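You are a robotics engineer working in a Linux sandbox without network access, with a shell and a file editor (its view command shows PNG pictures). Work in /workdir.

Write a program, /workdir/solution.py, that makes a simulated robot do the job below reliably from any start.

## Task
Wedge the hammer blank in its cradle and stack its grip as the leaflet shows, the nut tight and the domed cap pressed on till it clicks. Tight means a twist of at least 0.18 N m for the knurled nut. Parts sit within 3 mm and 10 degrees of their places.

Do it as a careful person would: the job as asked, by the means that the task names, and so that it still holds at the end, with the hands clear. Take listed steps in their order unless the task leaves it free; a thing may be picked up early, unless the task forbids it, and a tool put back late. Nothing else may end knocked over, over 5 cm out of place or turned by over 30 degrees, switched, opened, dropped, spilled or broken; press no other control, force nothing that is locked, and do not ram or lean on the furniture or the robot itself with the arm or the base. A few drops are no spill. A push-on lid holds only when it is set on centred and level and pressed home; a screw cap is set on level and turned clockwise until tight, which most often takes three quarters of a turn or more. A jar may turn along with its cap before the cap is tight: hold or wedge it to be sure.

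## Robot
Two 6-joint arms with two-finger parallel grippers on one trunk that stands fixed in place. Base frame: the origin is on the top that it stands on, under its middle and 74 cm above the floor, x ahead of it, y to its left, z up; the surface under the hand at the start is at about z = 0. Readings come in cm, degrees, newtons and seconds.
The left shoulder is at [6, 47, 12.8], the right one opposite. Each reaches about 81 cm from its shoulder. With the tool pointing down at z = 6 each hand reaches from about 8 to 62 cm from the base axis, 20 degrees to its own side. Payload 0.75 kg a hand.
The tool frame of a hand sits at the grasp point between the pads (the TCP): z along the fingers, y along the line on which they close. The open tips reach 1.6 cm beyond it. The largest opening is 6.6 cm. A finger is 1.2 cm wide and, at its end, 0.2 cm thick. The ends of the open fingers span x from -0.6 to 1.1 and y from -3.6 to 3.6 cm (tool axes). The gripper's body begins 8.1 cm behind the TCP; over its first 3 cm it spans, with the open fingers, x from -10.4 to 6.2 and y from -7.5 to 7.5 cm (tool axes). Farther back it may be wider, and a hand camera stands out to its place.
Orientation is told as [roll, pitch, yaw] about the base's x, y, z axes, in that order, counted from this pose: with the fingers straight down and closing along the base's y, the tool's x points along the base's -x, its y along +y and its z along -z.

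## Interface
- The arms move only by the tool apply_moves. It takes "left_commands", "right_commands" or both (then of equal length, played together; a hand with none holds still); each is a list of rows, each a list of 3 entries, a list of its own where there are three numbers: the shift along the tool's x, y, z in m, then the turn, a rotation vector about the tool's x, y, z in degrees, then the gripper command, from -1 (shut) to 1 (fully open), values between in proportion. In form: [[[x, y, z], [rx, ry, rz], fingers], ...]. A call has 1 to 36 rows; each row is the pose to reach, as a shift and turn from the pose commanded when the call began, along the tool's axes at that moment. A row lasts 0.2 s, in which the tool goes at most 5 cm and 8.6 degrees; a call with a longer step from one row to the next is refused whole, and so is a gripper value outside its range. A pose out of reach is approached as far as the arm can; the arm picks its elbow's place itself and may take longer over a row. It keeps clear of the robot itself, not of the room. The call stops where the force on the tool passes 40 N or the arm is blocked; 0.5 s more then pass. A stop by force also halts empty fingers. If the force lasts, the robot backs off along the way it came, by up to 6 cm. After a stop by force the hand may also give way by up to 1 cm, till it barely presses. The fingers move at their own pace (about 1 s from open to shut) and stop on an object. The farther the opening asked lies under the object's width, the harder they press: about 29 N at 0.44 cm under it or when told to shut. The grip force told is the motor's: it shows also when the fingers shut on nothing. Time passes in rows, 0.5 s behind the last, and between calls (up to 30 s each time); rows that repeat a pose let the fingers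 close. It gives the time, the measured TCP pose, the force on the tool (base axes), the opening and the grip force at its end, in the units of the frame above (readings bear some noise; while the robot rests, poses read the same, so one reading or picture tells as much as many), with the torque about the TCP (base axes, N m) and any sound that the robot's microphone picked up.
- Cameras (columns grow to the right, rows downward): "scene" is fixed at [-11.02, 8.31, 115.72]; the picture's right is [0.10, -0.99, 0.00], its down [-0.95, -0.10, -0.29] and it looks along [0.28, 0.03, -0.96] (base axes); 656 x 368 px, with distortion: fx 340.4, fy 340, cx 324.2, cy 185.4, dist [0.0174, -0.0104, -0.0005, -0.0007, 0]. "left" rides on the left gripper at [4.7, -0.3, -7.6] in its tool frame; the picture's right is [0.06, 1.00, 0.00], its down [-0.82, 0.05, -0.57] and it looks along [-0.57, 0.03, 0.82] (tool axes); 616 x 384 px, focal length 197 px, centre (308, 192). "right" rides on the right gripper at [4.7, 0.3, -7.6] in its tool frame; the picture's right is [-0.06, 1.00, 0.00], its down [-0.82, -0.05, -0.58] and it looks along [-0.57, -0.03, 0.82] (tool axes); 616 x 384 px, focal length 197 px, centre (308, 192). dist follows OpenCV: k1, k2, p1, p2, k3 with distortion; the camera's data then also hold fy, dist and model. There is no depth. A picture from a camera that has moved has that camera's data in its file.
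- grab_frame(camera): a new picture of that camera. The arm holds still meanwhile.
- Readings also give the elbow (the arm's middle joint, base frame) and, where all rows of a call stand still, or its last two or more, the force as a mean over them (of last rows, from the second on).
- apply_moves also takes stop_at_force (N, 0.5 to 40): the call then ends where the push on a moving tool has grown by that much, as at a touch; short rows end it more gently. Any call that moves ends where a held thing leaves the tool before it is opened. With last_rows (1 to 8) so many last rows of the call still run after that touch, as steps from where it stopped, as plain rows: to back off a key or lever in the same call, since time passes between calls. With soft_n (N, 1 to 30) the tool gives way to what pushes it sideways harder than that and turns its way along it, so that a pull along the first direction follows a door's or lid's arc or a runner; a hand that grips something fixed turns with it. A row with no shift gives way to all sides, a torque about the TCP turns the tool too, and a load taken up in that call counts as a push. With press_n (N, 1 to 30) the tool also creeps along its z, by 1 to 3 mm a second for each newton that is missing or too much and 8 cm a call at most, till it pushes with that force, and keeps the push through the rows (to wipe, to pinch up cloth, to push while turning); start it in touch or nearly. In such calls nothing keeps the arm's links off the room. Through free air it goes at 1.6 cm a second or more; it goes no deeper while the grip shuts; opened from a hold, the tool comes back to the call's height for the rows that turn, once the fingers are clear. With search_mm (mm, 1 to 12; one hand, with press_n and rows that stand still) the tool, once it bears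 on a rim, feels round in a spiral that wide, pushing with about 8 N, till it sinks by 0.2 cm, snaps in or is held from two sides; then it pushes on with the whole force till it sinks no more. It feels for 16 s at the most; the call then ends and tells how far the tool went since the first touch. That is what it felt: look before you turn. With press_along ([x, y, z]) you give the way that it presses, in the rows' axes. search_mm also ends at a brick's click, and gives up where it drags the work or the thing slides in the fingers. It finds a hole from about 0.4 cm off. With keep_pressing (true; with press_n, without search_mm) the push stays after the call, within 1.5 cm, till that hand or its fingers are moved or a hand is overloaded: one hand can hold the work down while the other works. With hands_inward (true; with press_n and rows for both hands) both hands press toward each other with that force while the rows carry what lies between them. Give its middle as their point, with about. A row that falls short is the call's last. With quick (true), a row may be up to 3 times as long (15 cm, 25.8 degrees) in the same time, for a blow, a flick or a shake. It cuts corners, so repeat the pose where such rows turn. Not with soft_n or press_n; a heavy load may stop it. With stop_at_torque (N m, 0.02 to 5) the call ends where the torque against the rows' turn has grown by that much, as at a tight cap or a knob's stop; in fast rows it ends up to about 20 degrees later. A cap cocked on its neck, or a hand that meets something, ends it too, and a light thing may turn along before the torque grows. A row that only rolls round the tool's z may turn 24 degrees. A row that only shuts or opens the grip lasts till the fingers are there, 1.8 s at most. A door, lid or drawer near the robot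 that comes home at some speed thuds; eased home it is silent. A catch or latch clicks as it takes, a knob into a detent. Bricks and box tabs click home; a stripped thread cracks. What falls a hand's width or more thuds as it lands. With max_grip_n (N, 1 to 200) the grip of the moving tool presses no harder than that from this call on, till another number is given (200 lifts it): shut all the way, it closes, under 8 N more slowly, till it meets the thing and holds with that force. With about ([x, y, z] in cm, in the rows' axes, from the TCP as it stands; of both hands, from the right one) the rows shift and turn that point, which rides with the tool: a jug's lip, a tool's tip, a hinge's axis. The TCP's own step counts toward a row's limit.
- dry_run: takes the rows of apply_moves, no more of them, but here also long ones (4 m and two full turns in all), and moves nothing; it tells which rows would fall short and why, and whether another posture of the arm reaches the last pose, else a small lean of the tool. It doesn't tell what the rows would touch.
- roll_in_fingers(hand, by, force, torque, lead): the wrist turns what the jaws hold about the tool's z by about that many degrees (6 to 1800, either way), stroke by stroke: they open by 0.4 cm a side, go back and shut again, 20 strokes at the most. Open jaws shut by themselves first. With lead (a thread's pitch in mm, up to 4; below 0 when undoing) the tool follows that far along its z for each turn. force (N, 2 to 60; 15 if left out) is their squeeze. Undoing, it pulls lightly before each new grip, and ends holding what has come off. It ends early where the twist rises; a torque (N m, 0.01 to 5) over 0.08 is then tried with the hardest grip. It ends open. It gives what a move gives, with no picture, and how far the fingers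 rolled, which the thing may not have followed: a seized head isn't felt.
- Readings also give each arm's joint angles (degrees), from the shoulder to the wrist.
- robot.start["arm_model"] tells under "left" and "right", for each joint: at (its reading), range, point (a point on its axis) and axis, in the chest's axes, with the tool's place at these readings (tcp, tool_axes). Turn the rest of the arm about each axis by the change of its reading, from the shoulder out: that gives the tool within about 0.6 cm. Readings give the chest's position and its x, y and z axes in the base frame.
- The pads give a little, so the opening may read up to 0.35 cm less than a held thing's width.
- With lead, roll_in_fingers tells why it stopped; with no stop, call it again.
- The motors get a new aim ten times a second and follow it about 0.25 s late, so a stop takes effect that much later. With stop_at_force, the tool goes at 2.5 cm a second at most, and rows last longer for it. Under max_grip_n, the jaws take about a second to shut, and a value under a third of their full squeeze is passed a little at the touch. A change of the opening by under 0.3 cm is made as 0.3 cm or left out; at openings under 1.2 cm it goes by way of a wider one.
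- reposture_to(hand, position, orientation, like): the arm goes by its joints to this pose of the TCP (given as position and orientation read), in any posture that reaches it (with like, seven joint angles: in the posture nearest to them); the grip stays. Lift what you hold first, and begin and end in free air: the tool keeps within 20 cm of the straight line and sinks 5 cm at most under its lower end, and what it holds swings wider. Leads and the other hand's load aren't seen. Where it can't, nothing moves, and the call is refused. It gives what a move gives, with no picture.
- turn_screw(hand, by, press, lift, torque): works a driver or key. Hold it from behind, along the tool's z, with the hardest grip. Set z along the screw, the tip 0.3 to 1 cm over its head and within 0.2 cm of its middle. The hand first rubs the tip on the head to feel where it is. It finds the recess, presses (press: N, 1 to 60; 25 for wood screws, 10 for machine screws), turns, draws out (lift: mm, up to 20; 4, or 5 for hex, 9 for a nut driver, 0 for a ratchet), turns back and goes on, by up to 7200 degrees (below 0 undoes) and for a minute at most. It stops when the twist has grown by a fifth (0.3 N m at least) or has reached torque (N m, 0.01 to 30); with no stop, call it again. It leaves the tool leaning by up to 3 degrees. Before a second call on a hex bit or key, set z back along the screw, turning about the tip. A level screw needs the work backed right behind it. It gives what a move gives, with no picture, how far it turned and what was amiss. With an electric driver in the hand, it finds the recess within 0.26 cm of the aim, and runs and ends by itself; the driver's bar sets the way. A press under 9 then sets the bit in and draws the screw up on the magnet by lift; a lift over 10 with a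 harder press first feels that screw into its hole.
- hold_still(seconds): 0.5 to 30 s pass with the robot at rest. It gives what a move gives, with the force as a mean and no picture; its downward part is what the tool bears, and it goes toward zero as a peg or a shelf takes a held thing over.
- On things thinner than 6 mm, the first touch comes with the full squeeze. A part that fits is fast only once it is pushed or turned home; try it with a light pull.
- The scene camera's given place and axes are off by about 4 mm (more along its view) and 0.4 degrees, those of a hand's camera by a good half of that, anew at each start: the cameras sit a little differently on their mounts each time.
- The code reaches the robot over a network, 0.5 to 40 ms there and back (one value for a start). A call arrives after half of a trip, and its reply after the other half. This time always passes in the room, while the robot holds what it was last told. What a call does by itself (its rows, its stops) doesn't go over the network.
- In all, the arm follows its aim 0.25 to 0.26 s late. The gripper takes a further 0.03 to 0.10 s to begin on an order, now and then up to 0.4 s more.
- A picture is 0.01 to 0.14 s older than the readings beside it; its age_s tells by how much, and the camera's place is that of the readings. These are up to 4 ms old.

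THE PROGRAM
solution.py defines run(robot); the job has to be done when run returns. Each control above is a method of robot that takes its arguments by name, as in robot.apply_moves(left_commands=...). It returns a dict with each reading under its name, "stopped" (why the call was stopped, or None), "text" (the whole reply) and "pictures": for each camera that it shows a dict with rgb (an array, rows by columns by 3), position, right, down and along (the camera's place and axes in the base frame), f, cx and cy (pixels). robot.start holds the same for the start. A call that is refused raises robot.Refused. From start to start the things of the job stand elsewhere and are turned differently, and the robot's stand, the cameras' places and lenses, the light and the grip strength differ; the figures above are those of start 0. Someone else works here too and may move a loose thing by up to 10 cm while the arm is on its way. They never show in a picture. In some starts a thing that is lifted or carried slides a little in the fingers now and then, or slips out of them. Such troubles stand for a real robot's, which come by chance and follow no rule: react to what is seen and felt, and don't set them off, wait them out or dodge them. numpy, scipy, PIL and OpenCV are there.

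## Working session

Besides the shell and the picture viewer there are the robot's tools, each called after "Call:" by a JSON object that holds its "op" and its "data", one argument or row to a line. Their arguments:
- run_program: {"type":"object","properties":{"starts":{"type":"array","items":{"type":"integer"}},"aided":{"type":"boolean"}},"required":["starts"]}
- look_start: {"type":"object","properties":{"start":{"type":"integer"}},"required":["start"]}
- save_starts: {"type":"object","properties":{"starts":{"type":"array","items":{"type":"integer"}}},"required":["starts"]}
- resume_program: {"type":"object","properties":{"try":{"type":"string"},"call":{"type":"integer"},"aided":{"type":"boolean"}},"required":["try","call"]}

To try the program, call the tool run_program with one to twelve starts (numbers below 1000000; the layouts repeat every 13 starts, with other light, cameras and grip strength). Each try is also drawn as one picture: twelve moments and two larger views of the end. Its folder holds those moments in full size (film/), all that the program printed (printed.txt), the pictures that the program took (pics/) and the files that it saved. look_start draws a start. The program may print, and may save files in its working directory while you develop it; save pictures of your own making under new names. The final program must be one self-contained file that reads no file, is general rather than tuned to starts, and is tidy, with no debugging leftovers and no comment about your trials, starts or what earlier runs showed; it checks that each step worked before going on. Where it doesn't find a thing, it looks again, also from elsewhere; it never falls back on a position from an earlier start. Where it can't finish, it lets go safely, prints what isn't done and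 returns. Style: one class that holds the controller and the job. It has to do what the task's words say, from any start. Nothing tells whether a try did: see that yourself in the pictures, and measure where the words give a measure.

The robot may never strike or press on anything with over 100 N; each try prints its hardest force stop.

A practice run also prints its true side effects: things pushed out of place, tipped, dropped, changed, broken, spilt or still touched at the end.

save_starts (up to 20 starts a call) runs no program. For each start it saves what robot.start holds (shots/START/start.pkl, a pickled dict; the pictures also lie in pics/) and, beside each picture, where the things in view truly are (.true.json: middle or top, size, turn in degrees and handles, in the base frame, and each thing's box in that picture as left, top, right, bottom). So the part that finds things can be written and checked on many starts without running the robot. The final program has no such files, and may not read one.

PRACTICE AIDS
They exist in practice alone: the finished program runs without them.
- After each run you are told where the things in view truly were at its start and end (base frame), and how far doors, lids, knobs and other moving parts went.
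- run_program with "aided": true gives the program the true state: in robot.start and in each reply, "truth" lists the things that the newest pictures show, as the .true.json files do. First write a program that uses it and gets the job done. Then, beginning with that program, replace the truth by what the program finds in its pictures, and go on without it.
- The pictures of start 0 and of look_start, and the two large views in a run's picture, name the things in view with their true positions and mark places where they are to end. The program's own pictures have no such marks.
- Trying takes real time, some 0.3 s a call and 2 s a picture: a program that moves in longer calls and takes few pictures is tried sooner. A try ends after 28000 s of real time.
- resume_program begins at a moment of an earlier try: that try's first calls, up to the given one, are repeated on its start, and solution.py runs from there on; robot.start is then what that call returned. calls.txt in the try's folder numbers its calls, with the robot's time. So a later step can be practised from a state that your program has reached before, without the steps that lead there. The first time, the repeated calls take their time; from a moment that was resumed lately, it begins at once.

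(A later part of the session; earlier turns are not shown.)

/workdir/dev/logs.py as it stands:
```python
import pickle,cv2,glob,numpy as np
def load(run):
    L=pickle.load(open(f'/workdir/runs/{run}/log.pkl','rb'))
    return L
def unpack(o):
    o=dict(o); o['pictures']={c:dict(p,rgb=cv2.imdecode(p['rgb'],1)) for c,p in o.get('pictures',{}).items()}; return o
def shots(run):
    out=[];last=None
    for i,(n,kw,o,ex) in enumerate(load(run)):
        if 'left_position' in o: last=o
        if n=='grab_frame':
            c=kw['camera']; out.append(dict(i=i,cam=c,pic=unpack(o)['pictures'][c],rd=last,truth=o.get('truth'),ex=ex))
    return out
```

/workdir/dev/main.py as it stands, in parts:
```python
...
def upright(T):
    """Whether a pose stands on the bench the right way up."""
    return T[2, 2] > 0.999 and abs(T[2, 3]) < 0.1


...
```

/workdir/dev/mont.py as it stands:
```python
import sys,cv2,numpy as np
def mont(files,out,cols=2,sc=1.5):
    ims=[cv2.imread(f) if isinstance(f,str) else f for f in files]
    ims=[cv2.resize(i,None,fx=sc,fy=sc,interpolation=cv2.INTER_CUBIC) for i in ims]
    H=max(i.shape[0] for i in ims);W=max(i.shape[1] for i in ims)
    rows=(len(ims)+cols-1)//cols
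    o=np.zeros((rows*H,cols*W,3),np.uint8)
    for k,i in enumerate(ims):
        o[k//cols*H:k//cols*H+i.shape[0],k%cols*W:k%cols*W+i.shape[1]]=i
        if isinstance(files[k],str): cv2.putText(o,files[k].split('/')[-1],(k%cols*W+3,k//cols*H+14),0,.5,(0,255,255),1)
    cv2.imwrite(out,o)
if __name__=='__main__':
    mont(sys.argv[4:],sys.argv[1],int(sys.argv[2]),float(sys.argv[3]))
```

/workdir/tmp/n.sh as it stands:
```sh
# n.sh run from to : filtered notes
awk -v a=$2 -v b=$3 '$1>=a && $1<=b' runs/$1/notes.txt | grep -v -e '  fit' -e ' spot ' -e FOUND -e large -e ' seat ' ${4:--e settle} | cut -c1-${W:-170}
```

```bash
cd /workdir; RAW=1 python dev/pics.py 049_start124 2 1.0 all 87-96; grep -n -e '^8[7-9]' -e '^9' runs/049_start124/calls.txt | cut -c1-120; cat dev/offline.py | head -60
```

```text
9:9 13.4 s grab_frame
87:87 167.9 s grab_frame
88:88 175.8 s apply_moves
89:89 176.5 s apply_moves
90:90 176.6 s grab_frame
91:91 178.4 s apply_moves
92:92 180.2 s apply_moves
93:93 180.2 s grab_frame
94:94 181.2 s apply_moves
95:95 183.2 s apply_moves
96:96 183.2 s grab_frame
import sys;sys.path.insert(0,'/workdir/dev')
from viz import *
import pickle,json,glob,time
PX={0:((70,86),(281,87),(303,106),(401,130),(234,176)),1:((132,81),(342,78),(380,116),(480,109),(283,183)),2:((82,103),(293,95),(340,114),(439,128),(267,181)),3:((112,71),(328,73),(383,130),(473,90),(287,176)),4:((78,93),(288,89),(333,91),(428,65),(268,170)),5:((120,62),(330,97),(354,107),(448,139),(288,178)),6:((112,100),(320,122),(348,88),(445,110),(291,177)),7:((122,68),(333,85),(393,97),(487,63),(291,173)),8:((105,101),(315,106),(347,129),(447,126),(264,201)),9:((70,64),(283,66),(303,69),(404,64),(236,177)),10:((103,124),(313,122),(332,118),(432,123),(288,175)),11:((72,83),(284,62),(302,76),(403,65),(256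,177)),12:((124,71),(336,73),(363,100),(460,120),(283,172))}
def truth_pose(t):
    k=NAME[t['name']]; c=np.array(t['centre'],float); y=t['yaw']*DEG
    if k in CARDS: return pose((c[0],c[1],0),yaw=y+np.pi/2)@pose((-9.65,0,0))
    return pose((c[0],c[1],0),yaw=y)
def layout(s,cls=HammerJob):
    class R: start=pickle.load(open(f'/workdir/shots/{s}/start.pkl','rb'))
    j=cls(R); P=[55-np.array(p[::-1])/5 for p in PX[s%13]]
    for k,a,b in (('leaflet',P[0],P[1]),('chart',P[2],P[3])):
        d=a-b; j.add_thing(k,pose((*(a+b)/2,0),yaw=np.arctan2(d[1],d[0])-np.pi/2),lying(.1,1))
    j.add_thing('cradle',pose((P[4][0]-1.2,P[4][1],0),yaw=-np.pi/2),lying(.1,1))
    T={}
    for f in glob.glob(f'/workdir/shots/{s}/pics/*.true.json'):
        for t in json.load(open(f))['things']: T[(t['name'],tuple(t['centre']))]=t
    for t in T.values():
        if NAME.get(t['name']) not in (None,)+CARDS: j.add_thing(NAME[t['name']],truth_pose(t),lying(.1,1))
    return j
def setpose(j,h,T):
    j.reply=dict(j.reply); j.reply[h+'_position']=T[:3,3]; j.reply[h+'_orientation']=Rotation.from_matrix(T[:3,:3]@about_y(np.pi).T).as_euler('xyz',degrees=True)
def tilt(g): z=g.pose[:3,2]; x=g.pose[:3,0]; return round(np.degrees(np.arctan2(-x[2],-z[2])))
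def stub(j):
    class R:
        Refused=RuntimeError
        def dry_run(s,**k): return {'text':'ok'}
    j.robot=R()
    def sj(h,o): j.jaws[h]=o; j.reply=dict(j.reply); j.reply[h+'_grip_width']=o
    j.set_jaws=sj; j.make_way=lambda h: setpose(j,HANDS[h=='left'],HOME[HANDS[h=='left']])
    return j
```

```bash
cd /workdir; python dev/pics.py 049_start124 2 2.5 180,440,100,330 90 93; cp tmp/a.png tmp/b.png; RAW=1 python dev/pics.py 049_start124 2 2.5 180,440,100,330 90 93; python -c "
import cv2,numpy as np
cv2.imwrite('tmp/a.png',np.vstack([cv2.imread('tmp/a.png'),cv2.imread('tmp/b.png')]))"
```

```text
(no output)
```

View /workdir/tmp/a.png

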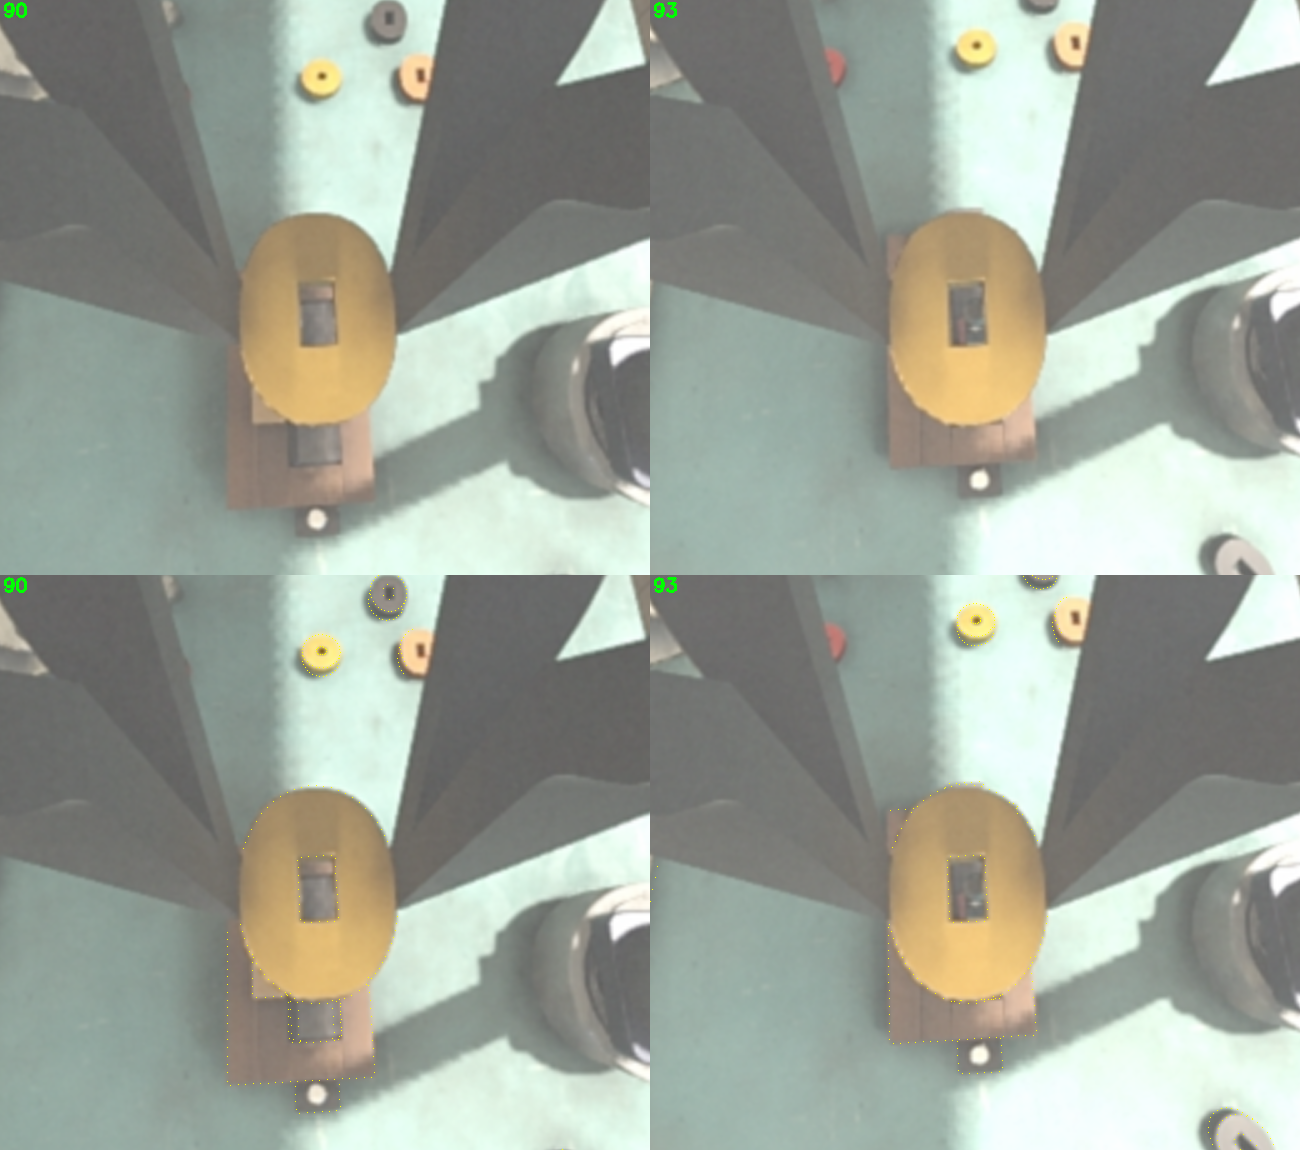

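```bash
cd /workdir; W=200 sh tmp/n.sh 049_start128 455 560 | grep -v CHECKP | head -60; grep -h 'fit blank' runs/04[79]_*/notes.txt | awk '{print $6}' | sort -n | uniq -c | head -30 | tr '\n' ' '; grep -c 'fit blank none' runs/04[2679]_*/notes.txt | grep -v ':0'
```

```text
461 846s twist 0.10 False 154.70 [([18.0, 3.0, 18.2], -14.0, [2.7, 2.7, 1.2])]
466 858s twist 0.10 False 154.30 [([18.0, 3.0, 18.1], 37.0, [2.7, 2.7, 1.2])]
472 871s twist 0.10 False 154.74 [([18.0, 3.0, 18.0], 88.0, [2.7, 2.7, 1.2])]
477 882s STOP stopped in row 14 (right hand): the torque grew by the amount asked; the commanded pose is now the measured one
477 882s twist 0.10 True 85.28 [([18.0, 3.0, 17.9], 143.0, [2.7, 2.7, 1.2])]
484 891s SETBACK the fingers did not close on the nut
514 952s lean 1643.08 1805.23 [0. 0. 0. 0. 0. 0.]
538 1038s lean 2723.21 2991.13 [0. 0. 0. 0. 0. 0.]
546 1071s STOP stopped in row 3 (left hand): the torque grew by the amount asked; the commanded pose is now the measured one
546 1071s twist 0.10 True -133.12 [([18.0, 3.0, 17.9], -85.0, [2.7, 2.7, 1.2])]
552 1081s STOP stopped in row 7 (left hand): the torque grew by the amount asked; the commanded pose is now the measured one
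552 1081s twist 0.23 True 7.13 [([18.0, 3.0, 17.9], -106.0, [2.7, 2.7, 1.2])]
557 1089s twist 0.22 False 11.51 [([18.0, 3.0, 17.8], -123.0, [2.7, 2.7, 1.2])]
      1        1 13       2 18       1 20       2 22       1 23       1 24       1 27       1 28       2 29       2 31       1 32       1 34       1 37       1 39       1 40       1 41       2 43       1 47       1 48       1 49       1 50       1 59       3 60       3 63       1 64       1 65       1 66       3 67       1 71 runs/049_start124/notes.txt:1
```

```bash
cd /workdir; cat dev/devbase.py dev/harness.py; cat dev/src/f_plan.py
```

```text
import pickle, base64, zlib, copy
np.set_printoptions(precision=2,suppress=True,linewidth=200)
NAME={'forged hammer blank':'blank','oak wedge':'wedge','brass guard':'guard','horn spacer':'horn','fiber spacer':'fiber','leather washer':'leather','bone ring':'bone','steel pommel':'pommel','knurled nut':'nut','domed cap':'cap','leaflet':'leaflet','grip chart':'chart'}
def truth_pose(t):
    k=NAME[t['name']]; c=np.array(t['centre'],float); y=t['yaw']*DEG
    if k in CARDS: return pose((c[0],c[1],0),yaw=y+np.pi/2)@pose((-9.65,0,0))
    return pose((c[0],c[1],0),yaw=y)
class DevBase(HammerJob):
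    base_call=0
    def ncall(s): return len(s.robot.log)-1+s.base_call
    def note(s,*w):
        with open('notes.txt','a') as f: print(s.ncall(),'%.0fs'%s.reply['time'],*[('%.2f'%x if isinstance(x,float) else x) for x in w],file=f)
    def note_fit(s,v,t,f):
        s.note('  fit',t.kind,*(('none',) if f is None else (float(f.match),f.count,'%.0f'%f.surprise,f.moved[:3],f.moved[3:]/DEG)))
    def state(s):
        return dict(errors=copy.deepcopy(s.errors),things=[(t.kind,t.pose.copy(),t.holder,t.placed) for t in s.things],stack=s.stack,command=dict(s.command),lead=copy.deepcopy(s.lead),mount=s.mount)
    def checkpoint(s,name):
        d={k:v for k,v in s.__dict__.items() if k not in('robot','reply','views','close_views','survey','left0')}; d['close_views']=[]; d['things']=[dict(t.__dict__,model=None) for t in s.things]; d['base_call']=s.ncall()
        pickle.dump(d,open(f'cp_{name}_{s.ncall()}.pkl','wb')); s.note('CHECKPOINT',name)
    def restore(s,blob):
        s.came={h:[] for h in HANDS}; s.setbacks=0; s.__dict__.update(pickle.loads(zlib.decompress(base64.b64decode(blob)))); D=s.things; s.things=[]
        for d in D:
            t=Thing(d['kind'],d['pose']); t.__dict__.update(d,model=blank(s.stack) if t.kind=='blank' else t.model); s.things.append(t)
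    def __init__(s,robot):
        global CHECKPOINT
        if 'MANY' in globals():
            r=robot.start; s.number=min(MANY,key=lambda k:abs(MANY[k][0]-r['time'])*.2+np.linalg.norm(np.r_[r['left_position'],r['right_position']]-MANY[k][1])); CHECKPOINT=MANY[s.number][2]; print('start',s.number)
        if CHECKPOINT: s.robot=robot; s.reply=robot.start; s.restore(CHECKPOINT)
        else: super().__init__(robot)
    def truths(s):
        T={}
        for n,kw,o,ex in s.robot.log:
            for t in o.get('truth') or []: T[(t['name'],tuple(np.round(t['centre'])))]=t
        return list(T.values())
    def note_found(s):
        s.note('FOUND',' '.join('%s%s(%.1f,%.1f)'%(t.kind,'*'*int(t.placed),*t.pose[:2,3]) for t in s.things), 'MISSING', len(s.todo)-sum(t.kind in s.todo for t in s.things))
    def step(s):
        s.checkpoint('%02d%s'%(15-len(s.todo),s.todo[0])); super().step()
    def true(s,kind):
        o=next(o for n,kw,o,ex in s.robot.log[::-1] if n=='grab_frame')
        return [(t['centre'],t.get('yaw'),t['size']) for t in o.get('truth') or [] if NAME.get(t['name'])==kind]
    def extra(s):
        return [l for l in s.reply['text'].split('\n') if not l.startswith(('left_','right_','chest','time','truth','left joints','right joints'))]


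# ---- development harness (not part of the final program) ----
import pickle as _pk, traceback as _tb, time as _tm
class _Rec:
    def __init__(s, robot):
        s._r = robot; s.start = robot.start; s.Refused = robot.Refused; s.log = [('start', {}, s._pack(robot.start), {})]; s.job = None
    def _pack(s, o):
        d = dict(o)
        d['pictures'] = {c: dict(p, rgb=cv2.imencode('.png', p['rgb'])[1]) for c, p in o.get('pictures', {}).items()}
        return d
    def __getattr__(s, name):
        def call(**kw):
            extra = s.job.state() if s.job is not None and hasattr(s.job, 'state') else {}
            try:
                o = getattr(s._r, name)(**kw)
            except s.Refused as e:
                s.log.append((name, kw, {'refused': str(e)}, extra)); print('REFUSED', name, e); raise
            s.log.append((name, kw, s._pack(o), extra))
            return o
        return call
def run(robot):
    rec = _Rec(robot); t = _tm.time()
    try:
        rec.job = Dev(rec); rec.job.main()
    except Exception:
        open('notes.txt','a').write('CRASH '+_tb.format_exc()); print('CRASH',_tb.format_exc().split('\n')[-2])
    finally:
        print('calls', len(rec.log) - 1, 'real', round(_tm.time() - t), 'cpu', round(_tm.process_time()))
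        _pk.dump(rec.log, open('log.pkl', 'wb'))
    # ------------------------------------------------------------ choosing hand and grasp

    def seat(self, kind):
        """Where the next part belongs."""
        if kind in ("blank", "wedge"):
            return self.the("cradle").pose @ pose((0, NOTCH_Y * (kind == "wedge"), FLOOR_Z))
        return self.the("blank").pose @ pose((0, 0, stack_height(self.stack)))

    def berths(self, thing):
        """Poses in which the thing's trip may end, and how far above them it has to come down from."""
        if thing.kind in ("blank", "wedge"):
            return same_poses(thing.kind, self.seat(thing.kind)), 3.5
        height = max(stack_height(self.stack), DROP_Z)
        return same_poses(thing.kind, self.the("blank").pose @ pose((0, 0, height))), STUD_Z + 1.5 - height

    def strain(self, hand, T, rise, opening, ignore=None, off=raised):
        """How awkward it is to come to a tool pose and go off again so far; infinite where it cannot be done."""
        postures = np.array([self.posture(hand, off(T, distance)) for distance in np.linspace(0, rise, 4)])
        slack = joint_slack(postures).min(0)
        if slack.min() < 0 or abs(np.diff(postures, axis=0)).max() > 30 * DEG:
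            return np.inf
        spare = self.room(hand, postures, opening, ignore=ignore, alone=True)
        squeeze = max(-spare.min(), 0.4 - spare[-1], 0)
        if squeeze > 0.5:
            return np.inf
        failures = sum(hand == other and abs(posture - postures[0]).max() < 8 * DEG for other, posture in self.tried)
        return cramp(slack) + 0.3 * np.clip(1 - spare.min() / 0.3, 0, 1) + 0.15 * (3 - spare[-1]) + 0.4 * failures + (squeeze > 0) + 8 * squeeze

    def take_strain(self, hand, thing, T, grasp):
        tool = T @ grasp.pose
        if tool[2, 2] > -0.4:
            return np.inf
        return self.strain(hand, tool, grasp.rise, grasp.opening, thing, backed) + grasp.opening * abs(tool[2, 1])

    def ways_to_take(self, thing, starts, choice):
        """Hands and grasps that can take the thing from where it lies, with their strain."""
        ways = []
        for hand, start, grasp in product(HANDS, starts, choice):
            strain = self.take_strain(hand, thing, start, grasp)
            if np.isfinite(strain):
                ways.append(SimpleNamespace(hand=hand, grasp=grasp, start=start, strain=strain + grasp.strain))
        return sorted(ways, key=lambda way: way.strain)

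    def ways_to_fit(self, thing):
        """Hands and grasps that can bring the thing to its berth, with their strain."""
        ways, (berths, rise) = [], self.berths(thing)
        for hand, berth in product(HANDS, berths):
            for grasp in grasps(thing.kind):
                strain = self.strain(hand, berth @ grasp.pose, rise, grasp.release, thing)
                if thing.kind == "wedge":
                    strain += 2 * ((berth @ grasp.pose)[:3, 2] @ self.the("cradle").pose[:3, 1] > 0.4)    # the tang between the fingers
                elif thing.kind != "blank" and np.isfinite(strain):
                    strain += self.strain(hand, raised(berth @ pose(PEEK), rise) @ grasp.pose, 0, grasp.width, thing)
                if np.isfinite(strain):
                    ways.append(SimpleNamespace(hand=hand, grasp=grasp, berth=berth, strain=strain + grasp.strain))
        return sorted(ways, key=lambda way: way.strain)

    def bench_room(self, thing, spots):
        """How far places on the bench are from its edges and from whatever else stands on it."""
        room = np.min([depth_in(STAND, spots), spots[:, 0] + 6, 55 - abs(spots[:, 1])], axis=0)
        for other in self.things:
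            if other is not thing and other.holder is None:
                room = np.minimum(room, depth_in(other.model.solids, apply(inverse(other.pose), spots)))
        return room

    def free_spots(self, thing):
        """Places on the bench where the thing can be set down with room for the fingers, nearest the cradle first."""
        spots = np.array(list(product(np.arange(4, 29, 3.0), np.arange(-33, 34, 3.0), [0.5])))
        spots = spots[(self.bench_room(thing, spots) > min(thing.model.size[0] / 2 + 2.5, 5.5)) & (np.hypot(spots[:, 0], spots[:, 1]) > 12)]
        return spots[np.argsort(np.linalg.norm(spots - self.the("cradle").pose[:3, 3], axis=1))] * [1, 1, 0]

    def direct_trips(self, thing, fits):
        """Trips to the berth with one grasp that suits both ends, the easiest first."""
        trips = []
        for way, start in product(fits[:60], same_poses(thing.kind, thing.pose)):
            strain = self.take_strain(way.hand, thing, start, way.grasp)
            turn = np.linalg.norm(np.subtract(*(self.posture(way.hand, T @ way.grasp.pose) for T in (start, way.berth))))
            trips.append(SimpleNamespace(hand=way.hand, grasp=way.grasp, start=start, end=way.berth, goal="berth",
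                                         strain=way.strain + strain + 0.1 * turn))
        return sorted((trip for trip in trips if np.isfinite(trip.strain)), key=lambda trip: trip.strain)

    def rests(self, thing, fits):
        """Upright poses on the bench from which one grasp suits the rest of the way, each after its strain."""
        rests = []
        for way, spot, turn in product(fits[:4], self.free_spots(thing)[::2][:40], (0, -30, 30)):
            rest = pose(spot, yaw=heading(way.berth) + turn * DEG)
            strain = way.strain + self.take_strain(way.hand, thing, rest, way.grasp)
            rests += [(strain, end) for end in same_poses(thing.kind, rest)[::6 if thing.kind in ROUND else 1]]
        return sorted(rests, key=lambda rest: rest[0])[:160]

    def detours(self, thing, takes, rests):
        """Trips to the best of some poses on the bench, the easiest to begin first."""
        for way in takes:
            strains = [strain + 0.3 * self.strain(way.hand, end @ way.grasp.pose, 4, way.grasp.release, thing) for strain, end in rests]
            if np.isfinite(min(strains, default=np.inf)):
                yield SimpleNamespace(**vars(way), end=rests[np.argmin(strains)][1], goal="bench")

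    def shifts(self, thing, rests):
        """Trips that leave a fallen thing on its side, but at a spot where it can be stood up."""
        kind, moves = thing.kind, []
        takes = self.ways_to_take(thing, same_poses(kind, thing.pose), grasps(kind, "shift"))[:12]
        lifts = [(hand, grasp) for hand, grasp in product(HANDS if takes else [], grasps(kind, "stand"))
                 if any(np.isfinite(self.strain(hand, end @ grasp.pose, 4, grasp.release, thing)) for _, end in rests[:40])]
        for spot, yaw in product(self.free_spots(thing)[::3][:12], range(0, 360, 30)):
            move = pose(spot, yaw=yaw * DEG) @ to_origin(kind, thing.pose)
            if self.bench_room(thing, apply(move @ thing.pose, thing.model.cloud)).min() < 1:
                continue
            ends = [end for end in same_poses(kind, move @ thing.pose) if abs(end[2, :2]).min() < 0.13]
            strains = [self.take_strain(hand, thing, end, grasp) for (hand, grasp), end in product(lifts, ends)]
            moves.append((min(strains, default=np.inf), move))
        moves = sorted(moves, key=lambda move: move[0])[:40]
        for way in takes:
            yield from self.detours(thing, [way], [(strain, move @ way.start) for strain, move in moves])

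    def drags(self, thing):
        """Trips on which the shut fingertips draw a ring a few centimetres to where it has more room."""
        ways, trips = self.ways_to_take(thing, [thing.pose], hooks(thing))[:40], []
        for shift in about_z(np.arange(0, 360, 20) * DEG)[..., 0]:
            room = self.bench_room(thing, thing.pose[:3, 3] * (1, 1, 0) + (0, 0, 0.5) + np.outer(np.arange(DRAG + 1), shift))
            end = shifted(thing.pose, DRAG * shift)
            gain = 0.4 * min(room[-1], 6) + 3 * abs(shift @ thing.pose[:3, 2]) - 0.06 * np.hypot(end[0, 3] - 18, max(abs(end[1, 3]) - 20, 0))
            for way in ways if room.min() > min(room[0], 2) - 0.15 and room[-1] > 2 else []:
                strain = self.strain(way.hand, way.start @ way.grasp.pose, DRAG, 0, thing, lambda T, far: shifted(T, far * shift))
                trips.append(SimpleNamespace(hand=way.hand, grasp=way.grasp, start=way.start, end=end, goal="room",
                                             strain=way.strain + strain - gain))
        return sorted((trip for trip in trips if np.isfinite(trip.strain)), key=lambda trip: trip.strain)

    def trips(self, thing):
        """The trips that bring a thing on: to its berth if that is easy, else by way of the bench, else out of a tight corner."""
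        fits = self.ways_to_fit(thing)
        direct = self.direct_trips(thing, fits)
        easy = sum(trip.strain < (6 if thing.rested else 3) for trip in direct)
        yield from direct[:easy][:12]
        takes = self.ways_to_take(thing, same_poses(thing.kind, thing.pose), grasps(thing.kind, "stand"))[:40]
        roomy, rests = sum(way.strain < 3 for way in takes), self.rests(thing, fits)
        yield from self.detours(thing, takes[:roomy], rests)
        if thing.kind in RINGS:
            yield from self.drags(thing)[:12]
        elif not upright(thing.pose) and not thing.rested:
            yield from self.shifts(thing, rests)
        yield from self.detours(thing, takes[roomy:], rests)
        yield from direct[easy:][:12]

    def plan_trip(self, thing):
        """The first of a thing's trips to whose beginning the hand has a way."""
        for trip in self.trips(thing):
            self.make_way(trip.hand)
            if self.jaws[trip.hand] != trip.grasp.opening:
                self.set_jaws(trip.hand, trip.grasp.opening)
            trip.way = self.way_in(trip.hand, trip.start @ trip.grasp.pose, trip.grasp.rise)
            if trip.way:
                return trip
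        raise Setback(f"no grasp brings the {thing.kind} to its place")
```

```bash
cd /workdir; awk '$1>=476 && $1<=485' runs/049_start128/notes.txt | cut -c1-200; python - <<'E'
import sys;sys.path.insert(0,'/workdir/dev')
from viz import *
L=load('049_start128')
for i in range(470,487):
    n,kw,o,ex=L[i]
    print(i,n,{k:o[k] for k in ('right_position','right_orientation','right_grip_width','right_grip_force','stopped') if k in o}, o.get('right_joint angles'))
E
python dev/pics.py 049_start128 2 2.5 180,440,100,330 474-490
```

```text
477 882s STOP stopped in row 14 (right hand): the torque grew by the amount asked; the commanded pose is now the measured one
477 882s twist 0.10 True 85.28 [([18.0, 3.0, 17.9], 143.0, [2.7, 2.7, 1.2])]
480 886s   fit nut 0.72 107 2 [ 0.1   0.03 -0.02] [-0.08  0.06 -0.27]
480 886s   fit cradle 0.88 163 0 [-0.03  0.    0.01] [0.01 0.04 0.02]
480 886s settle [ 0.03  0.02 -0.16] 0.23 [ 0.01 -0.43  1.06 -0.11 -0.84 -0.01]
481 887s settle [ 0.09 -0.06 -0.14] 0.87 [ 0.05 -0.02  0.31 -0.01  0.02  0.86]
482 888s settle [-0.07 -0.02 -0.12] 0.31 [ 0.03  0.4  -0.45  0.01  0.28  0.24]
483 890s settle [ 0.07 -0.05 -0.54] 0.84 [ 0.05  0.45  0.26 -0.02  0.13  0.05]
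484 891s SETBACK the fingers did not close on the nut
470 apply_moves {'right_position': [18.09, 2.81, 19.63], 'right_orientation': [-0.6, -0.7, -129.7], 'right_grip_width': 3.54, 'right_grip_force': 0.1, 'stopped': None} [76.0, 34.4, 0.0, 45.3, 0.8, 100.6, -154.2]
471 apply_moves {'right_position': [18.13, 2.83, 19.55], 'right_orientation': [-0.6, -0.5, -129.7], 'right_grip_width': 2.55, 'right_grip_force': 27.0, 'stopped': None} [76.0, 34.2, 0.0, 45.7, 0.7, 100.2, -154.2]
472 apply_moves {'right_position': [18.04, 2.83, 19.51], 'right_orientation': [-1.0, -0.1, -78.5], 'right_grip_width': 2.52, 'right_grip_force': 26.8, 'stopped': None} [76.1, 34.5, 0.0, 45.3, 0.9, 100.7, 154.6]
473 apply_moves {'right_position': [18.09, 2.85, 19.46], 'right_orientation': [-0.9, 0.0, -78.7], 'right_grip_width': 3.54, 'right_grip_force': 0.1, 'stopped': None} [76.1, 34.5, 0.0, 45.5, 0.8, 100.4, 154.9]
474 apply_moves {'right_position': [18.06, 2.72, 19.57], 'right_orientation': [-0.4, -0.9, -129.1], 'right_grip_width': 3.54, 'right_grip_force': 0.1, 'stopped': None} [76.1, 34.4, 0.0, 45.3, 0.8, 100.9, -154.7]
475 grab_frame {'stopped': None} None
476 apply_moves {'right_position': [18.07, 2.74, 19.58], 'right_orientation': [-0.5, -0.8, -129.1], 'right_grip_width': 2.58, 'right_grip_force': 27.0, 'stopped': None} [76.1, 34.4, 0.0, 45.3, 0.8, 100.8, -154.7]
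477 apply_moves {'right_position': [18.09, 2.77, 19.53], 'right_orientation': [-0.3, 0.8, -9.1], 'right_grip_width': 2.52, 'right_grip_force': 26.8, 'stopped': 'stopped in row 14 (right hand): the torque grew by the amount asked; the commanded pose is now the measured one'} [76.1, 34.3, 0.0, 45.6, 0.8, 100.5, 85.2]
478 apply_moves {'right_position': [18.08, 2.74, 19.54], 'right_orientation': [-0.4, 0.8, -8.8], 'right_grip_width': 3.54, 'right_grip_force': 0.0, 'stopped': None} [76.1, 34.3, 0.0, 45.6, 0.8, 100.6, 84.9]
479 apply_moves {'right_position': [18.05, 2.77, 19.57], 'right_orientation': [0.9, 0.2, 88.1], 'right_grip_width': 3.54, 'right_grip_force': 0.0, 'stopped': None} [76.0, 34.3, 0.0, 45.5, 0.9, 100.6, -12.0]
480 grab_frame {'stopped': None} None
481 apply_moves {'right_position': [18.13, 2.81, 19.55], 'right_orientation': [0.7, -0.3, 88.9], 'right_grip_width': 3.54, 'right_grip_force': 0.1, 'stopped': None} [76.0, 33.9, 0.0, 46.3, 0.7, 99.7, -12.8]
482 apply_moves {'right_position': [18.08, 2.66, 19.53], 'right_orientation': [0.7, -0.2, 88.3], 'right_grip_width': 3.54, 'right_grip_force': 0.0, 'stopped': None} [76.0, 33.4, 0.0, 47.1, 0.7, 99.5, -12.1]
483 apply_moves {'right_position': [18.12, 2.78, 19.94], 'right_orientation': [0.6, -0.8, 88.1], 'right_grip_width': 3.54, 'right_grip_force': 0.0, 'stopped': None} [76.1, 33.4, 0.0, 46.3, 0.7, 99.7, -12.0]
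484 apply_moves {'right_position': [18.09, 2.69, 20.33], 'right_orientation': [0.5, -0.7, 88.1], 'right_grip_width': 0.51, 'right_grip_force': 26.7, 'stopped': None} [76.1, 33.4, 0.0, 45.5, 0.6, 100.5, -12.0]
485 apply_moves {'right_position': [18.09, 2.64, 20.34], 'right_orientation': [0.5, -0.6, 88.1], 'right_grip_width': 1.33, 'right_grip_force': 0.1, 'stopped': None} [76.1, 33.4, 0.0, 45.5, 0.6, 100.7, -12.0]
486 apply_moves {'right_position': [18.03, 2.43, 24.95], 'right_orientation': [0.5, -1.0, 88.1], 'right_grip_width': 1.33, 'right_grip_force': 0.1, 'stopped': None} [76.0, 38.0, 0.0, 28.2, 0.8, 113.0, -11.8]
```

View /workdir/tmp/a.png

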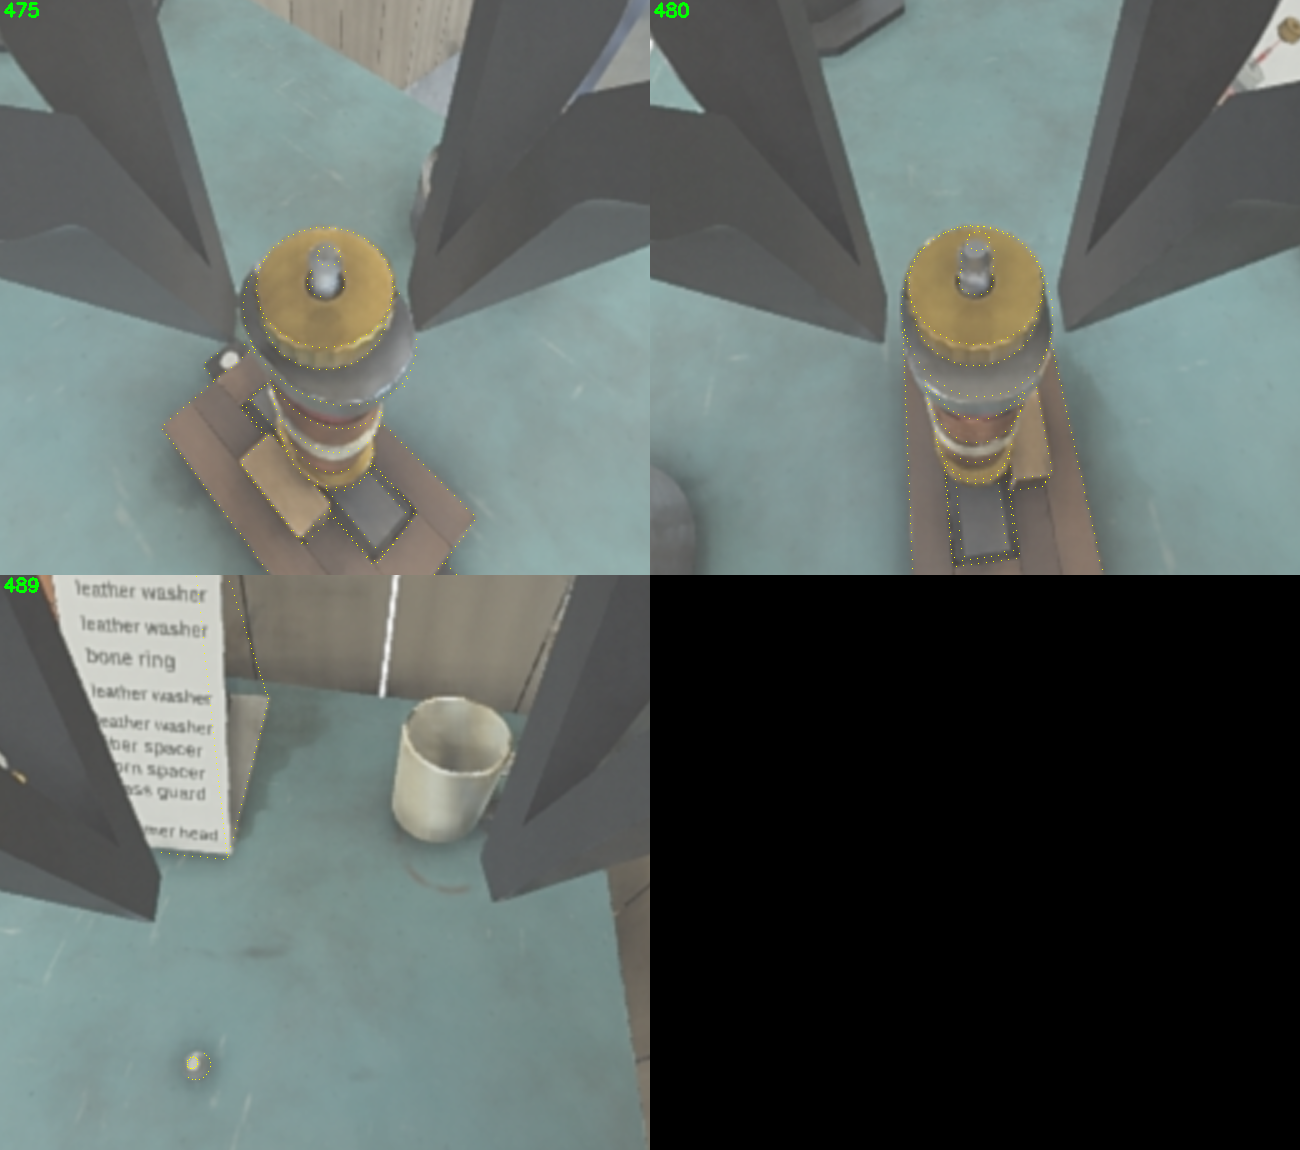

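```bash
cd /workdir; python - <<'E'
import sys
sys.path.insert(0,'/workdir/dev'); from ed import sub
sub('g_', '''            ends += [thing.lay] * (upright(rest) == upright(thing.lay))
''','''            if upright(rest) == upright(thing.lay):
                ends.append(thing.lay)
''')
E
grep -n "def upright" -A3 dev/src/*.py; grep -n '\] \* (' dev/src/*.py; python -m pyflakes dev/main.py 2>&1 | head; sh dev/mk.sh dev/one.py runs/049_start124/cp_02guard_75.pkl; cat dev/one.py; cat dev/src/d_finding.py
```

```text
dev/src/a_geometry.py:394:def upright(T):
dev/src/a_geometry.py-395-    """Whether a pose stands on the bench the right way up."""
dev/src/a_geometry.py-396-    return T[2, 2] > 0.999 and abs(T[2, 3]) < 0.1
dev/src/a_geometry.py-397-
dev/src/a_geometry.py:391:    return [to_origin(kind, T) @ T for T in poses] + [pose((0, 0, 0.8))] * (kind in RINGS)
dev/src/f_plan.py:119:            room = self.bench_room(thing, thing.pose[:3, 3] * (1, 1, 0) + (0, 0, 0.5) + np.outer(np.arange(DRAG + 1), shift))
python3.13: No module named pyflakes
built
class Dev(DevBase):
    def step(s):
        if len(s.todo)<s.left0: raise SystemError('enough')
        super().step()
    def main(s):
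        s.left0=len(s.todo); survey=s.survey
        def once(): s.survey=survey
        s.survey=once
        try: s.run()
        except SystemError: pass
        s.note('END',s.todo); s.robot.grab_frame(camera='scene')

    # ------------------------------------------------------------ finding things

    def bench_map(self, view):
        """The view laid out on the bench: where it is tinted, darkened, lit or wood-red against the bare bench near by."""
        camera = self.camera(view)
        inside = apply(inverse(camera).astype(np.float32), np.dstack([MAP_X, MAP_Y, np.full_like(MAP_X, 0.5)]))
        where, reach = project(view.lens.astype(np.float32), inside), np.linalg.norm(inside, axis=2)
        sight = ((inside[..., 2] > 2) & (reach < 2.2 * camera[2, 3]) & ON_BENCH) * (30 / reach) ** 2
        bench = SimpleNamespace(view=view, where=np.clip(where, -1, 2000).round().astype(np.int16), sight=sight.astype(np.float16))
        tone = tones(view, where)
        shown = self.map_weight(bench) > 0
        usual = np.percentile(tone[shown & (MAP_X < 32)][:, 0], 35)
        bare = (shown & (abs(tone[..., 0] - usual) < 0.12)).astype(np.float32)
        small = cv2.resize(np.dstack([tone * bare[..., None], bare]), None, fx=0.25, fy=0.25, interpolation=cv2.INTER_AREA)
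        small = cv2.GaussianBlur(small, (0, 0), 3.5) + 1e-3 * small.mean((0, 1)) / small[..., 3].mean()
        tint, _, light = np.moveaxis(tone - cv2.resize(small[..., :3] / small[..., 3:], MAP_SHAPE[::-1]), 2, 0)
        marks = [(tint - 0.08) / 0.12, (-light - 0.1) / 0.3, (light - 0.1) / 0.2, (tint - 0.15) / 0.15]
        bench.marks = (255 * np.clip(marks, 0, 1)).astype(np.uint8)
        return bench

    def map_weight(self, bench):
        """How well a view shows each cell of the bench: not at all where the robot or a known thing is in the way."""
        view = bench.view
        to_camera = inverse(self.camera(view))
        bodies = [(inverse(self.camera_on_tool(view.hand)), view.fingers), (to_camera, STAND)]
        bodies += [(to_camera @ self.where(thing), thing.model.solids) for thing in self.things]
        clear = np.zeros(view.image.shape[:2], np.uint8)
        clear[2:-2, 2:-2] = 1
        for seen, parts in bodies:
            for part in parts:
                points = apply(seen, np.r_[part.corners, along_edges(part.frame, np.full(len(part.frame), 6))[0]])
                if (points[:, 2] > 1).any():
                    cv2.fillConvexPoly(clear, cv2.convexHull(project(view.lens, points[points[:, 2] > 1]).astype(np.int32)), 0)
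        return (pixels(cv2.erode(clear, np.ones((7, 7))), bench.where) > 0) * bench.sight.astype(np.float32)

    def merged(self, maps):
        """How surely each cell of the bench is tinted, darkened or lit by something not known yet, and each map's weight."""
        weights = np.array([self.map_weight(bench) for bench in maps])
        marks = sum(bench.marks[:3] * weight for bench, weight in zip(maps, weights)) / 255
        return *marks / (weights.sum(0) + 0.02), weights

    def guess(self, view, kind, T, spread):
        """How well a kind of thing fits the picture near a pose, and the pose at which it does; the filter stays as it is."""
        camera = self.camera(view)
        found = self.fit(view, Thing(kind, T), inverse(camera) @ T, np.diag(spread ** 2))
        return (0, T) if found is None else (found.match, camera @ found.seen)

    def find_fingers(self, views):
        """Find how a camera sits on its hand by the open fingers, which alone stay sharp in the mean of its views."""
        view = SimpleNamespace(**dict(vars(views[0]), image=np.mean([view.image for view in views], axis=0), fingers=[]))
        jaws = self.add_thing("jaws", np.eye(4), np.zeros(6))
        jaws.holder = view.hand
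        any(self.observe(view, jaws, least) for least in (0.85, 0.85, 0.8, 0.75, 0.7, 0.65, 0.6))
        self.forget(jaws)

    def find_cradle(self, view):
        """Find the cradle in a view of an arm that is not calibrated yet."""
        cradle, known, self.things = self.the("cradle"), self.things, []
        bench, camera = self.bench_map(view), self.camera(view)
        shown = self.map_weight(bench) > 0
        wood, bare = bench.marks[3] / 255 * shown, (bench.marks[0] < 85) * shown
        merit, T = best_rectangle(wood, bare, 13.5, 8.2, (MAP_X < 32) & (abs(MAP_Y) < 25), np.arange(0, 180, 6) * DEG)
        T[:2, 3] += (camera[:2, 3] - T[:2, 3]) * 0.9 / camera[2, 3]
        spread = np.diag(doubt(0.5, 0.5, 0.8, 3, 3, 3) ** 2)
        fits = [self.fit(view, Thing("cradle", T), inverse(camera) @ T @ pose(yaw=yaw) @ pose((0, -0.8, 0)), spread)
                for yaw in (0, np.pi) * 4]
        self.things = known
        found = max((fit for fit in fits if fit), key=lambda fit: fit.match, default=None)
        if merit < 0.6 or found is None or found.match < 0.5:
            return False
        cradle = cradle or self.add_thing("cradle", level(camera @ found.seen), lying(4, 8))
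        for _ in range(3):
            expected, slope, spread = self.expectation(view, cradle)
            self.correct(self.covariance @ slope.T @ np.linalg.solve(spread + found.spread, offset(expected, found.seen)))
        self.covariance -= self.covariance @ slope.T @ np.linalg.solve(spread + 4 * found.spread, slope @ self.covariance)
        return True

    def find_card(self, kind, maps):
        """Find a card by its front foot."""
        tinted, _, _, weights = self.merged(maps)
        merit, T = best_rectangle(tinted, (1 - tinted) * (weights.sum(0) > 0), 6, SHAPES[kind].size[1], MAP_X > 20,
                                  np.arange(-45, 46, 1.5) * DEG, back=0)
        self.note("large", kind, merit, [])
        if merit > 0.6:
            self.add_thing(kind, T @ pose((-3, 0, 0)), lying(0.5, 2))

    def find_blank(self, maps):
        """Find the blank: in the cradle, or by its head on the bench, where after a setback it may lie on its side."""
        def fitted(view, T, wide):
            flat = doubt(wide, wide, 0.2, 0.6, 0.6, 2 + 2.5 * wide) if T[2, 2] > 0.9 else doubt(wide, 0.2, wide, 1.5, 2 + 2.5 * wide, 0.6)
            return self.guess(view, "blank", T, flat)

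        def merit(T, views):
            return np.median([fitted(view, T, 0.4)[0] for view in views])

        views, seat = [bench.view for bench in maps], self.seat("blank")
        found = [(merit(seat, views), seat, views)]
        rests = [np.eye(4)] + [pose(yaw=yaw) @ fall for yaw in (0, np.pi) for fall in falls("blank") if self.setbacks]
        tinted, dark, _, weights = self.merged(maps)
        covered, allowed = tinted * (0.5 + 0.5 * dark), ON_BENCH
        while len(found) < 5 and found[-1][0] < 0.6:
            _, start = best_rectangle(covered, (1 - covered) * (weights.sum(0) > 0), 8.5, 2.8, allowed, np.arange(0, 180, 5) * DEG)
            around = np.hypot(MAP_X - start[0, 3], MAP_Y - start[1, 3]) < 4
            views, allowed = self.best_views(maps, weights, around, 5), allowed & ~around
            poses = [level(fitted(view, start @ pose(yaw=yaw * DEG) @ rest, 0.8)[1] @ inverse(rest)) @ rest
                     for rest, yaw, view in product(rests, (0, -8, 8), views[:3])]
            found.append(best_of((merit(T, views), T, views) for T in poses))
        match, T, views = best_of(found)
        self.note("large", "blank", match, [f[0] for f in found])
        if match > 0.5:
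            self.take_on("blank", T, views, T is seat)

    def find_lean(self, views):
        """Find out whether the seated blank has been pushed aslant."""
        base = self.the("blank")

        def fits(T, spread):
            found = ((view, self.fit(view, base, inverse(self.camera(view)) @ T, np.diag(spread ** 2))) for view in views)
            return [(fit.match * fit.count, self.camera(view) @ fit.seen) for view, fit in found if fit]

        def merit(T):
            return sum(agreeing for agreeing, _ in fits(T, askew(0.05, 0.3)))

        wide = sorted(fits(base.pose, doubt(0.1, 0.1, 0.2, 3, 3, 1)), key=lambda fit: -fit[0])[:5]
        best, T = best_of([(1.1 * merit(base.pose), base.pose), *((merit(T), T) for _, T in wide)])
        self.note("lean", merit(base.pose), best, offset(base.pose, T) * [1, 1, 1, 57, 57, 57])
        if T is not base.pose:
            self.put(base, T, askew(0.1, 1))
            for view in views:
                self.observe(view, base, 0.55)

    def take_on(self, kind, T, views, placed):
        """Add a thing that was found in some views."""
        spread = lying(0.3, 2 if kind == "blank" else 10) if upright(T) else askew(0.2, 4)
        thing = self.add_thing(kind, T, doubt(0.07, 0.07, 0.2, 0.5, 0.5, 2) if placed else spread)
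        thing.placed = placed
        for view in views:
            self.observe(view, thing, 0.55)

    @staticmethod
    def best_views(maps, weights, cells, count):
        sight = np.percentile(weights[:, cells], 25, axis=1) + 0.3 * weights[:, cells].mean(1)
        return [maps[k].view for k in np.argsort(-sight)[:count] if sight[k] >= 0.25 * sight.max()]

    def appraise(self, view, kind, T, spread):
        """How well the edges and tones of a kind of small part suit the picture near a pose, and the pose at which they do."""
        match, T = self.guess(view, kind, T, spread)
        length, width, height = SHAPES[kind].size
        to_camera = inverse(self.camera(view))
        seen, foot = to_camera @ T, apply(T, SHAPES[kind].middle) * (1, 1, 0)
        outline = project(view.lens, apply(seen, SHAPES[kind].corners))
        outline = outline[cv2.convexHull(outline.astype(np.float32), returnPoints=False)[:, 0]]
        face, rim, around = (tones(view, where[None])[0] for where in (
            project(view.lens, apply(seen, oval(0.65 * length, 0.65 * width, (0.5 + 0.4 * T[2, 2]) * height, 16))),
            1.35 * outline - 0.35 * outline.mean(0), project(view.lens, apply(to_camera, foot + oval(length + 3, length + 3, 0, 24)))))
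        face, around = np.median(face, 0), np.median(around, 0)
        spill = np.clip((rim[:, 0] - around[0] - 0.08) / 0.12, 0, 1).mean()
        ends = ends_agreement(view, seen) - ends_agreement(view, flipped(kind, seen)) if kind == "wedge" and T[2, 2] < 0.5 else 0
        return 10 * match + 3 * ends + tone_merit(kind, face - around) - 3 * spill, T

    def rate_upright(self, views, place, kind):
        """How well a kind of small part that stands upright suits what the views show at a place, and its pose there."""
        turns = np.arange(0, 180, 30) * DEG
        if kind in ROUND:
            starts, spread = [pose(place + about_z(2 * turn) @ (0.5, 0, 0)) for turn in turns], 0.2
        else:
            starts, spread = [pose(place, yaw=turn) for turn in turns], 0.35
        T = level(best_of(self.appraise(views[0], kind, T, doubt(spread, spread, 0.08, 0.5, 0.5, 10)) for T in starts)[1])
        return np.mean([best_of(self.appraise(view, kind, T, doubt(wide, wide, 0.08, 0.5, 0.5, 6))
                                for wide in (0.07, 0.2))[0] for view in views]), T

    def rate_fallen(self, views, place, kind, fall):
        """The same for a part that has fallen; the views in turn refine the best poses that the first one gives."""
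        def refined(T):
            for view in [*views[1:], views[0]]:
                T = best_of(self.appraise(view, kind, T, askew(wide, 20 * wide)) for wide in (0.1, 0.25))[1]
            sunk = max(-0.1 - apply(T, SHAPES[kind].corners)[:, 2].min(), 0)
            return np.mean([self.appraise(view, kind, T, askew(0.1, 1.5))[0] for view in views]) - 0.7 - 5 * sunk, T

        spread = askew(0.35, 12 if fall[2, 2] > 0.9 else 6)
        guesses = [self.appraise(views[0], kind, pose(place, yaw=yaw * DEG) @ fall, spread) for yaw in range(0, 360, 15)]
        return best_of(refined(T) for _, T in sorted(guesses, key=lambda guess: -guess[0])[:4])

    def rate(self, views, place):
        """For each kind of small part, its merit and its pose at a place on the bench. The one in hand may have fallen."""
        rated = [self.rate_upright(views, place, kind) for kind in KINDS]
        if self.todo[0] in KINDS and self.setbacks:
            kind, k = self.todo[0], KINDS.index(self.todo[0])
            rated[k] = best_of([rated[k], *(self.rate_fallen(views, place, kind, fall) for fall in falls(kind))])
        return np.array([merit for merit, _ in rated]), [T for _, T in rated]

    def rate_seat(self, kind, maps):
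        """How well the next part suits what the views show where it belongs, as when it slipped from the fingers there."""
        seat, merits = raised(self.seat(kind), THREAD / 2 * (kind == "nut")), []
        for bench in maps:
            if apply(inverse(self.camera(bench.view)), seat[:3, 3])[2] > 8:
                merits.append((self.appraise(bench.view, kind, seat, doubt(0.1, 0.1, 0.2, 0.5, 0.5, 4))[0], bench.view))
        best = sorted(merits, key=lambda pair: -pair[0])[:4]
        self.note("seat", kind, np.array([merit for merit, _ in merits]))
        return np.where(np.array(KINDS) == kind, np.mean([merit for merit, _ in best]), 0), [seat] * len(KINDS), [view for _, view in best]

    def find_small(self, maps):
        """Find small parts: round spots that stand out from the bench are shared out among the missing kinds."""
        wanted = [kind for kind in self.missing() if kind != "blank"]
        if not wanted:
            return
        tinted, dark, lit, weights = self.merged(maps)
        covers = (tinted, np.maximum(tinted, dark), np.maximum(tinted, lit))
        spots = np.max([spottiness(cover, size) for cover in covers for size in (0.8, 1.4)], axis=0) * (MAP_X < 42)
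        seated = wanted[0] == self.todo[0]
        ratings = [self.rate_seat(wanted[0], maps)] if seated else []
        while spots.max() > 0.06 and len(ratings) < len(wanted) + 8:
            cell = np.unravel_index(spots.argmax(), MAP_SHAPE)
            place = np.array([MAP_X[cell], MAP_Y[cell], 0])
            around = np.hypot(MAP_X - place[0], MAP_Y - place[1]) < 2.9
            views = self.best_views(maps, weights, around, 3)
            ratings.append((*self.rate(views, place), views))
            self.note("spot", place, spots[cell], len(views), ratings[-1][0])
            spots[around] = 0
        least = LEAST_MERIT - 0.5 * np.clip(self.setbacks - 1, 0, 3) * (np.array(wanted) == self.todo[0])
        table = [[merits[KINDS.index(kind)] for merits, _, _ in ratings] + [bar] * len(wanted) for kind, bar in zip(wanted, least)]
        for row, column in zip(*linear_sum_assignment(table, maximize=True)):
            if column < len(ratings):
                _, poses, views = ratings[column]
                self.take_on(wanted[row], poses[KINDS.index(wanted[row])], views, seated and column == 0)

    def survey(self):
        """Look the bench over and find the parts that are still to be fitted; look from elsewhere too if one is missing."""
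        views = list(self.close_views)
        for hand in sorted(HANDS, key=lambda hand: SIDE[hand] * self.tool(hand)[1, 3]):
            self.withdraw(hand)
            self.travel(hand, HOME[hand])
            self.set_jaws(hand, OPEN)
            views.append(self.look(hand))
        for viewpoints in ROUNDS:
            for hand in HANDS[::-1]:
                for x, y, z, yaw, tilt in viewpoints:
                    self.travel(hand, aim((x, y * SIDE[hand], z), yaw * SIDE[hand], tilt))
                    views.append(self.look(hand))
                    if hand in self.calibrated:
                        self.observe(views[-1], self.the("cradle"), 0.4)
                    elif self.find_cradle(views[-1]):
                        self.calibrated.add(hand)
                self.find_fingers(views[-len(viewpoints):])
                self.travel(hand, HOME[hand])
            if len(self.calibrated) == 2 and self.find_parts([self.bench_map(view) for view in views]):
                return
        if len(self.calibrated) < 2:
            raise Setback("the cradle was not found")

    def find_parts(self, maps):
        """Start afresh with all the parts that are not fitted yet; True if each was found."""
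        for thing in [thing for thing in self.things if thing.kind in self.todo]:
            self.forget(thing)
        for kind in CARDS:
            if self.the(kind) is None:
                self.find_card(kind, maps)
        if "blank" in self.todo:
            self.find_blank(maps)
        else:
            self.find_lean([bench.view for bench in maps])
        for _ in range(2):
            self.find_small(maps)
        self.note_found()
        return not self.missing()

    def missing(self):
        """The parts that are still to be fitted and have not been found."""
        return list((Counter(self.todo) - Counter(thing.kind for thing in self.things)).elements())
```

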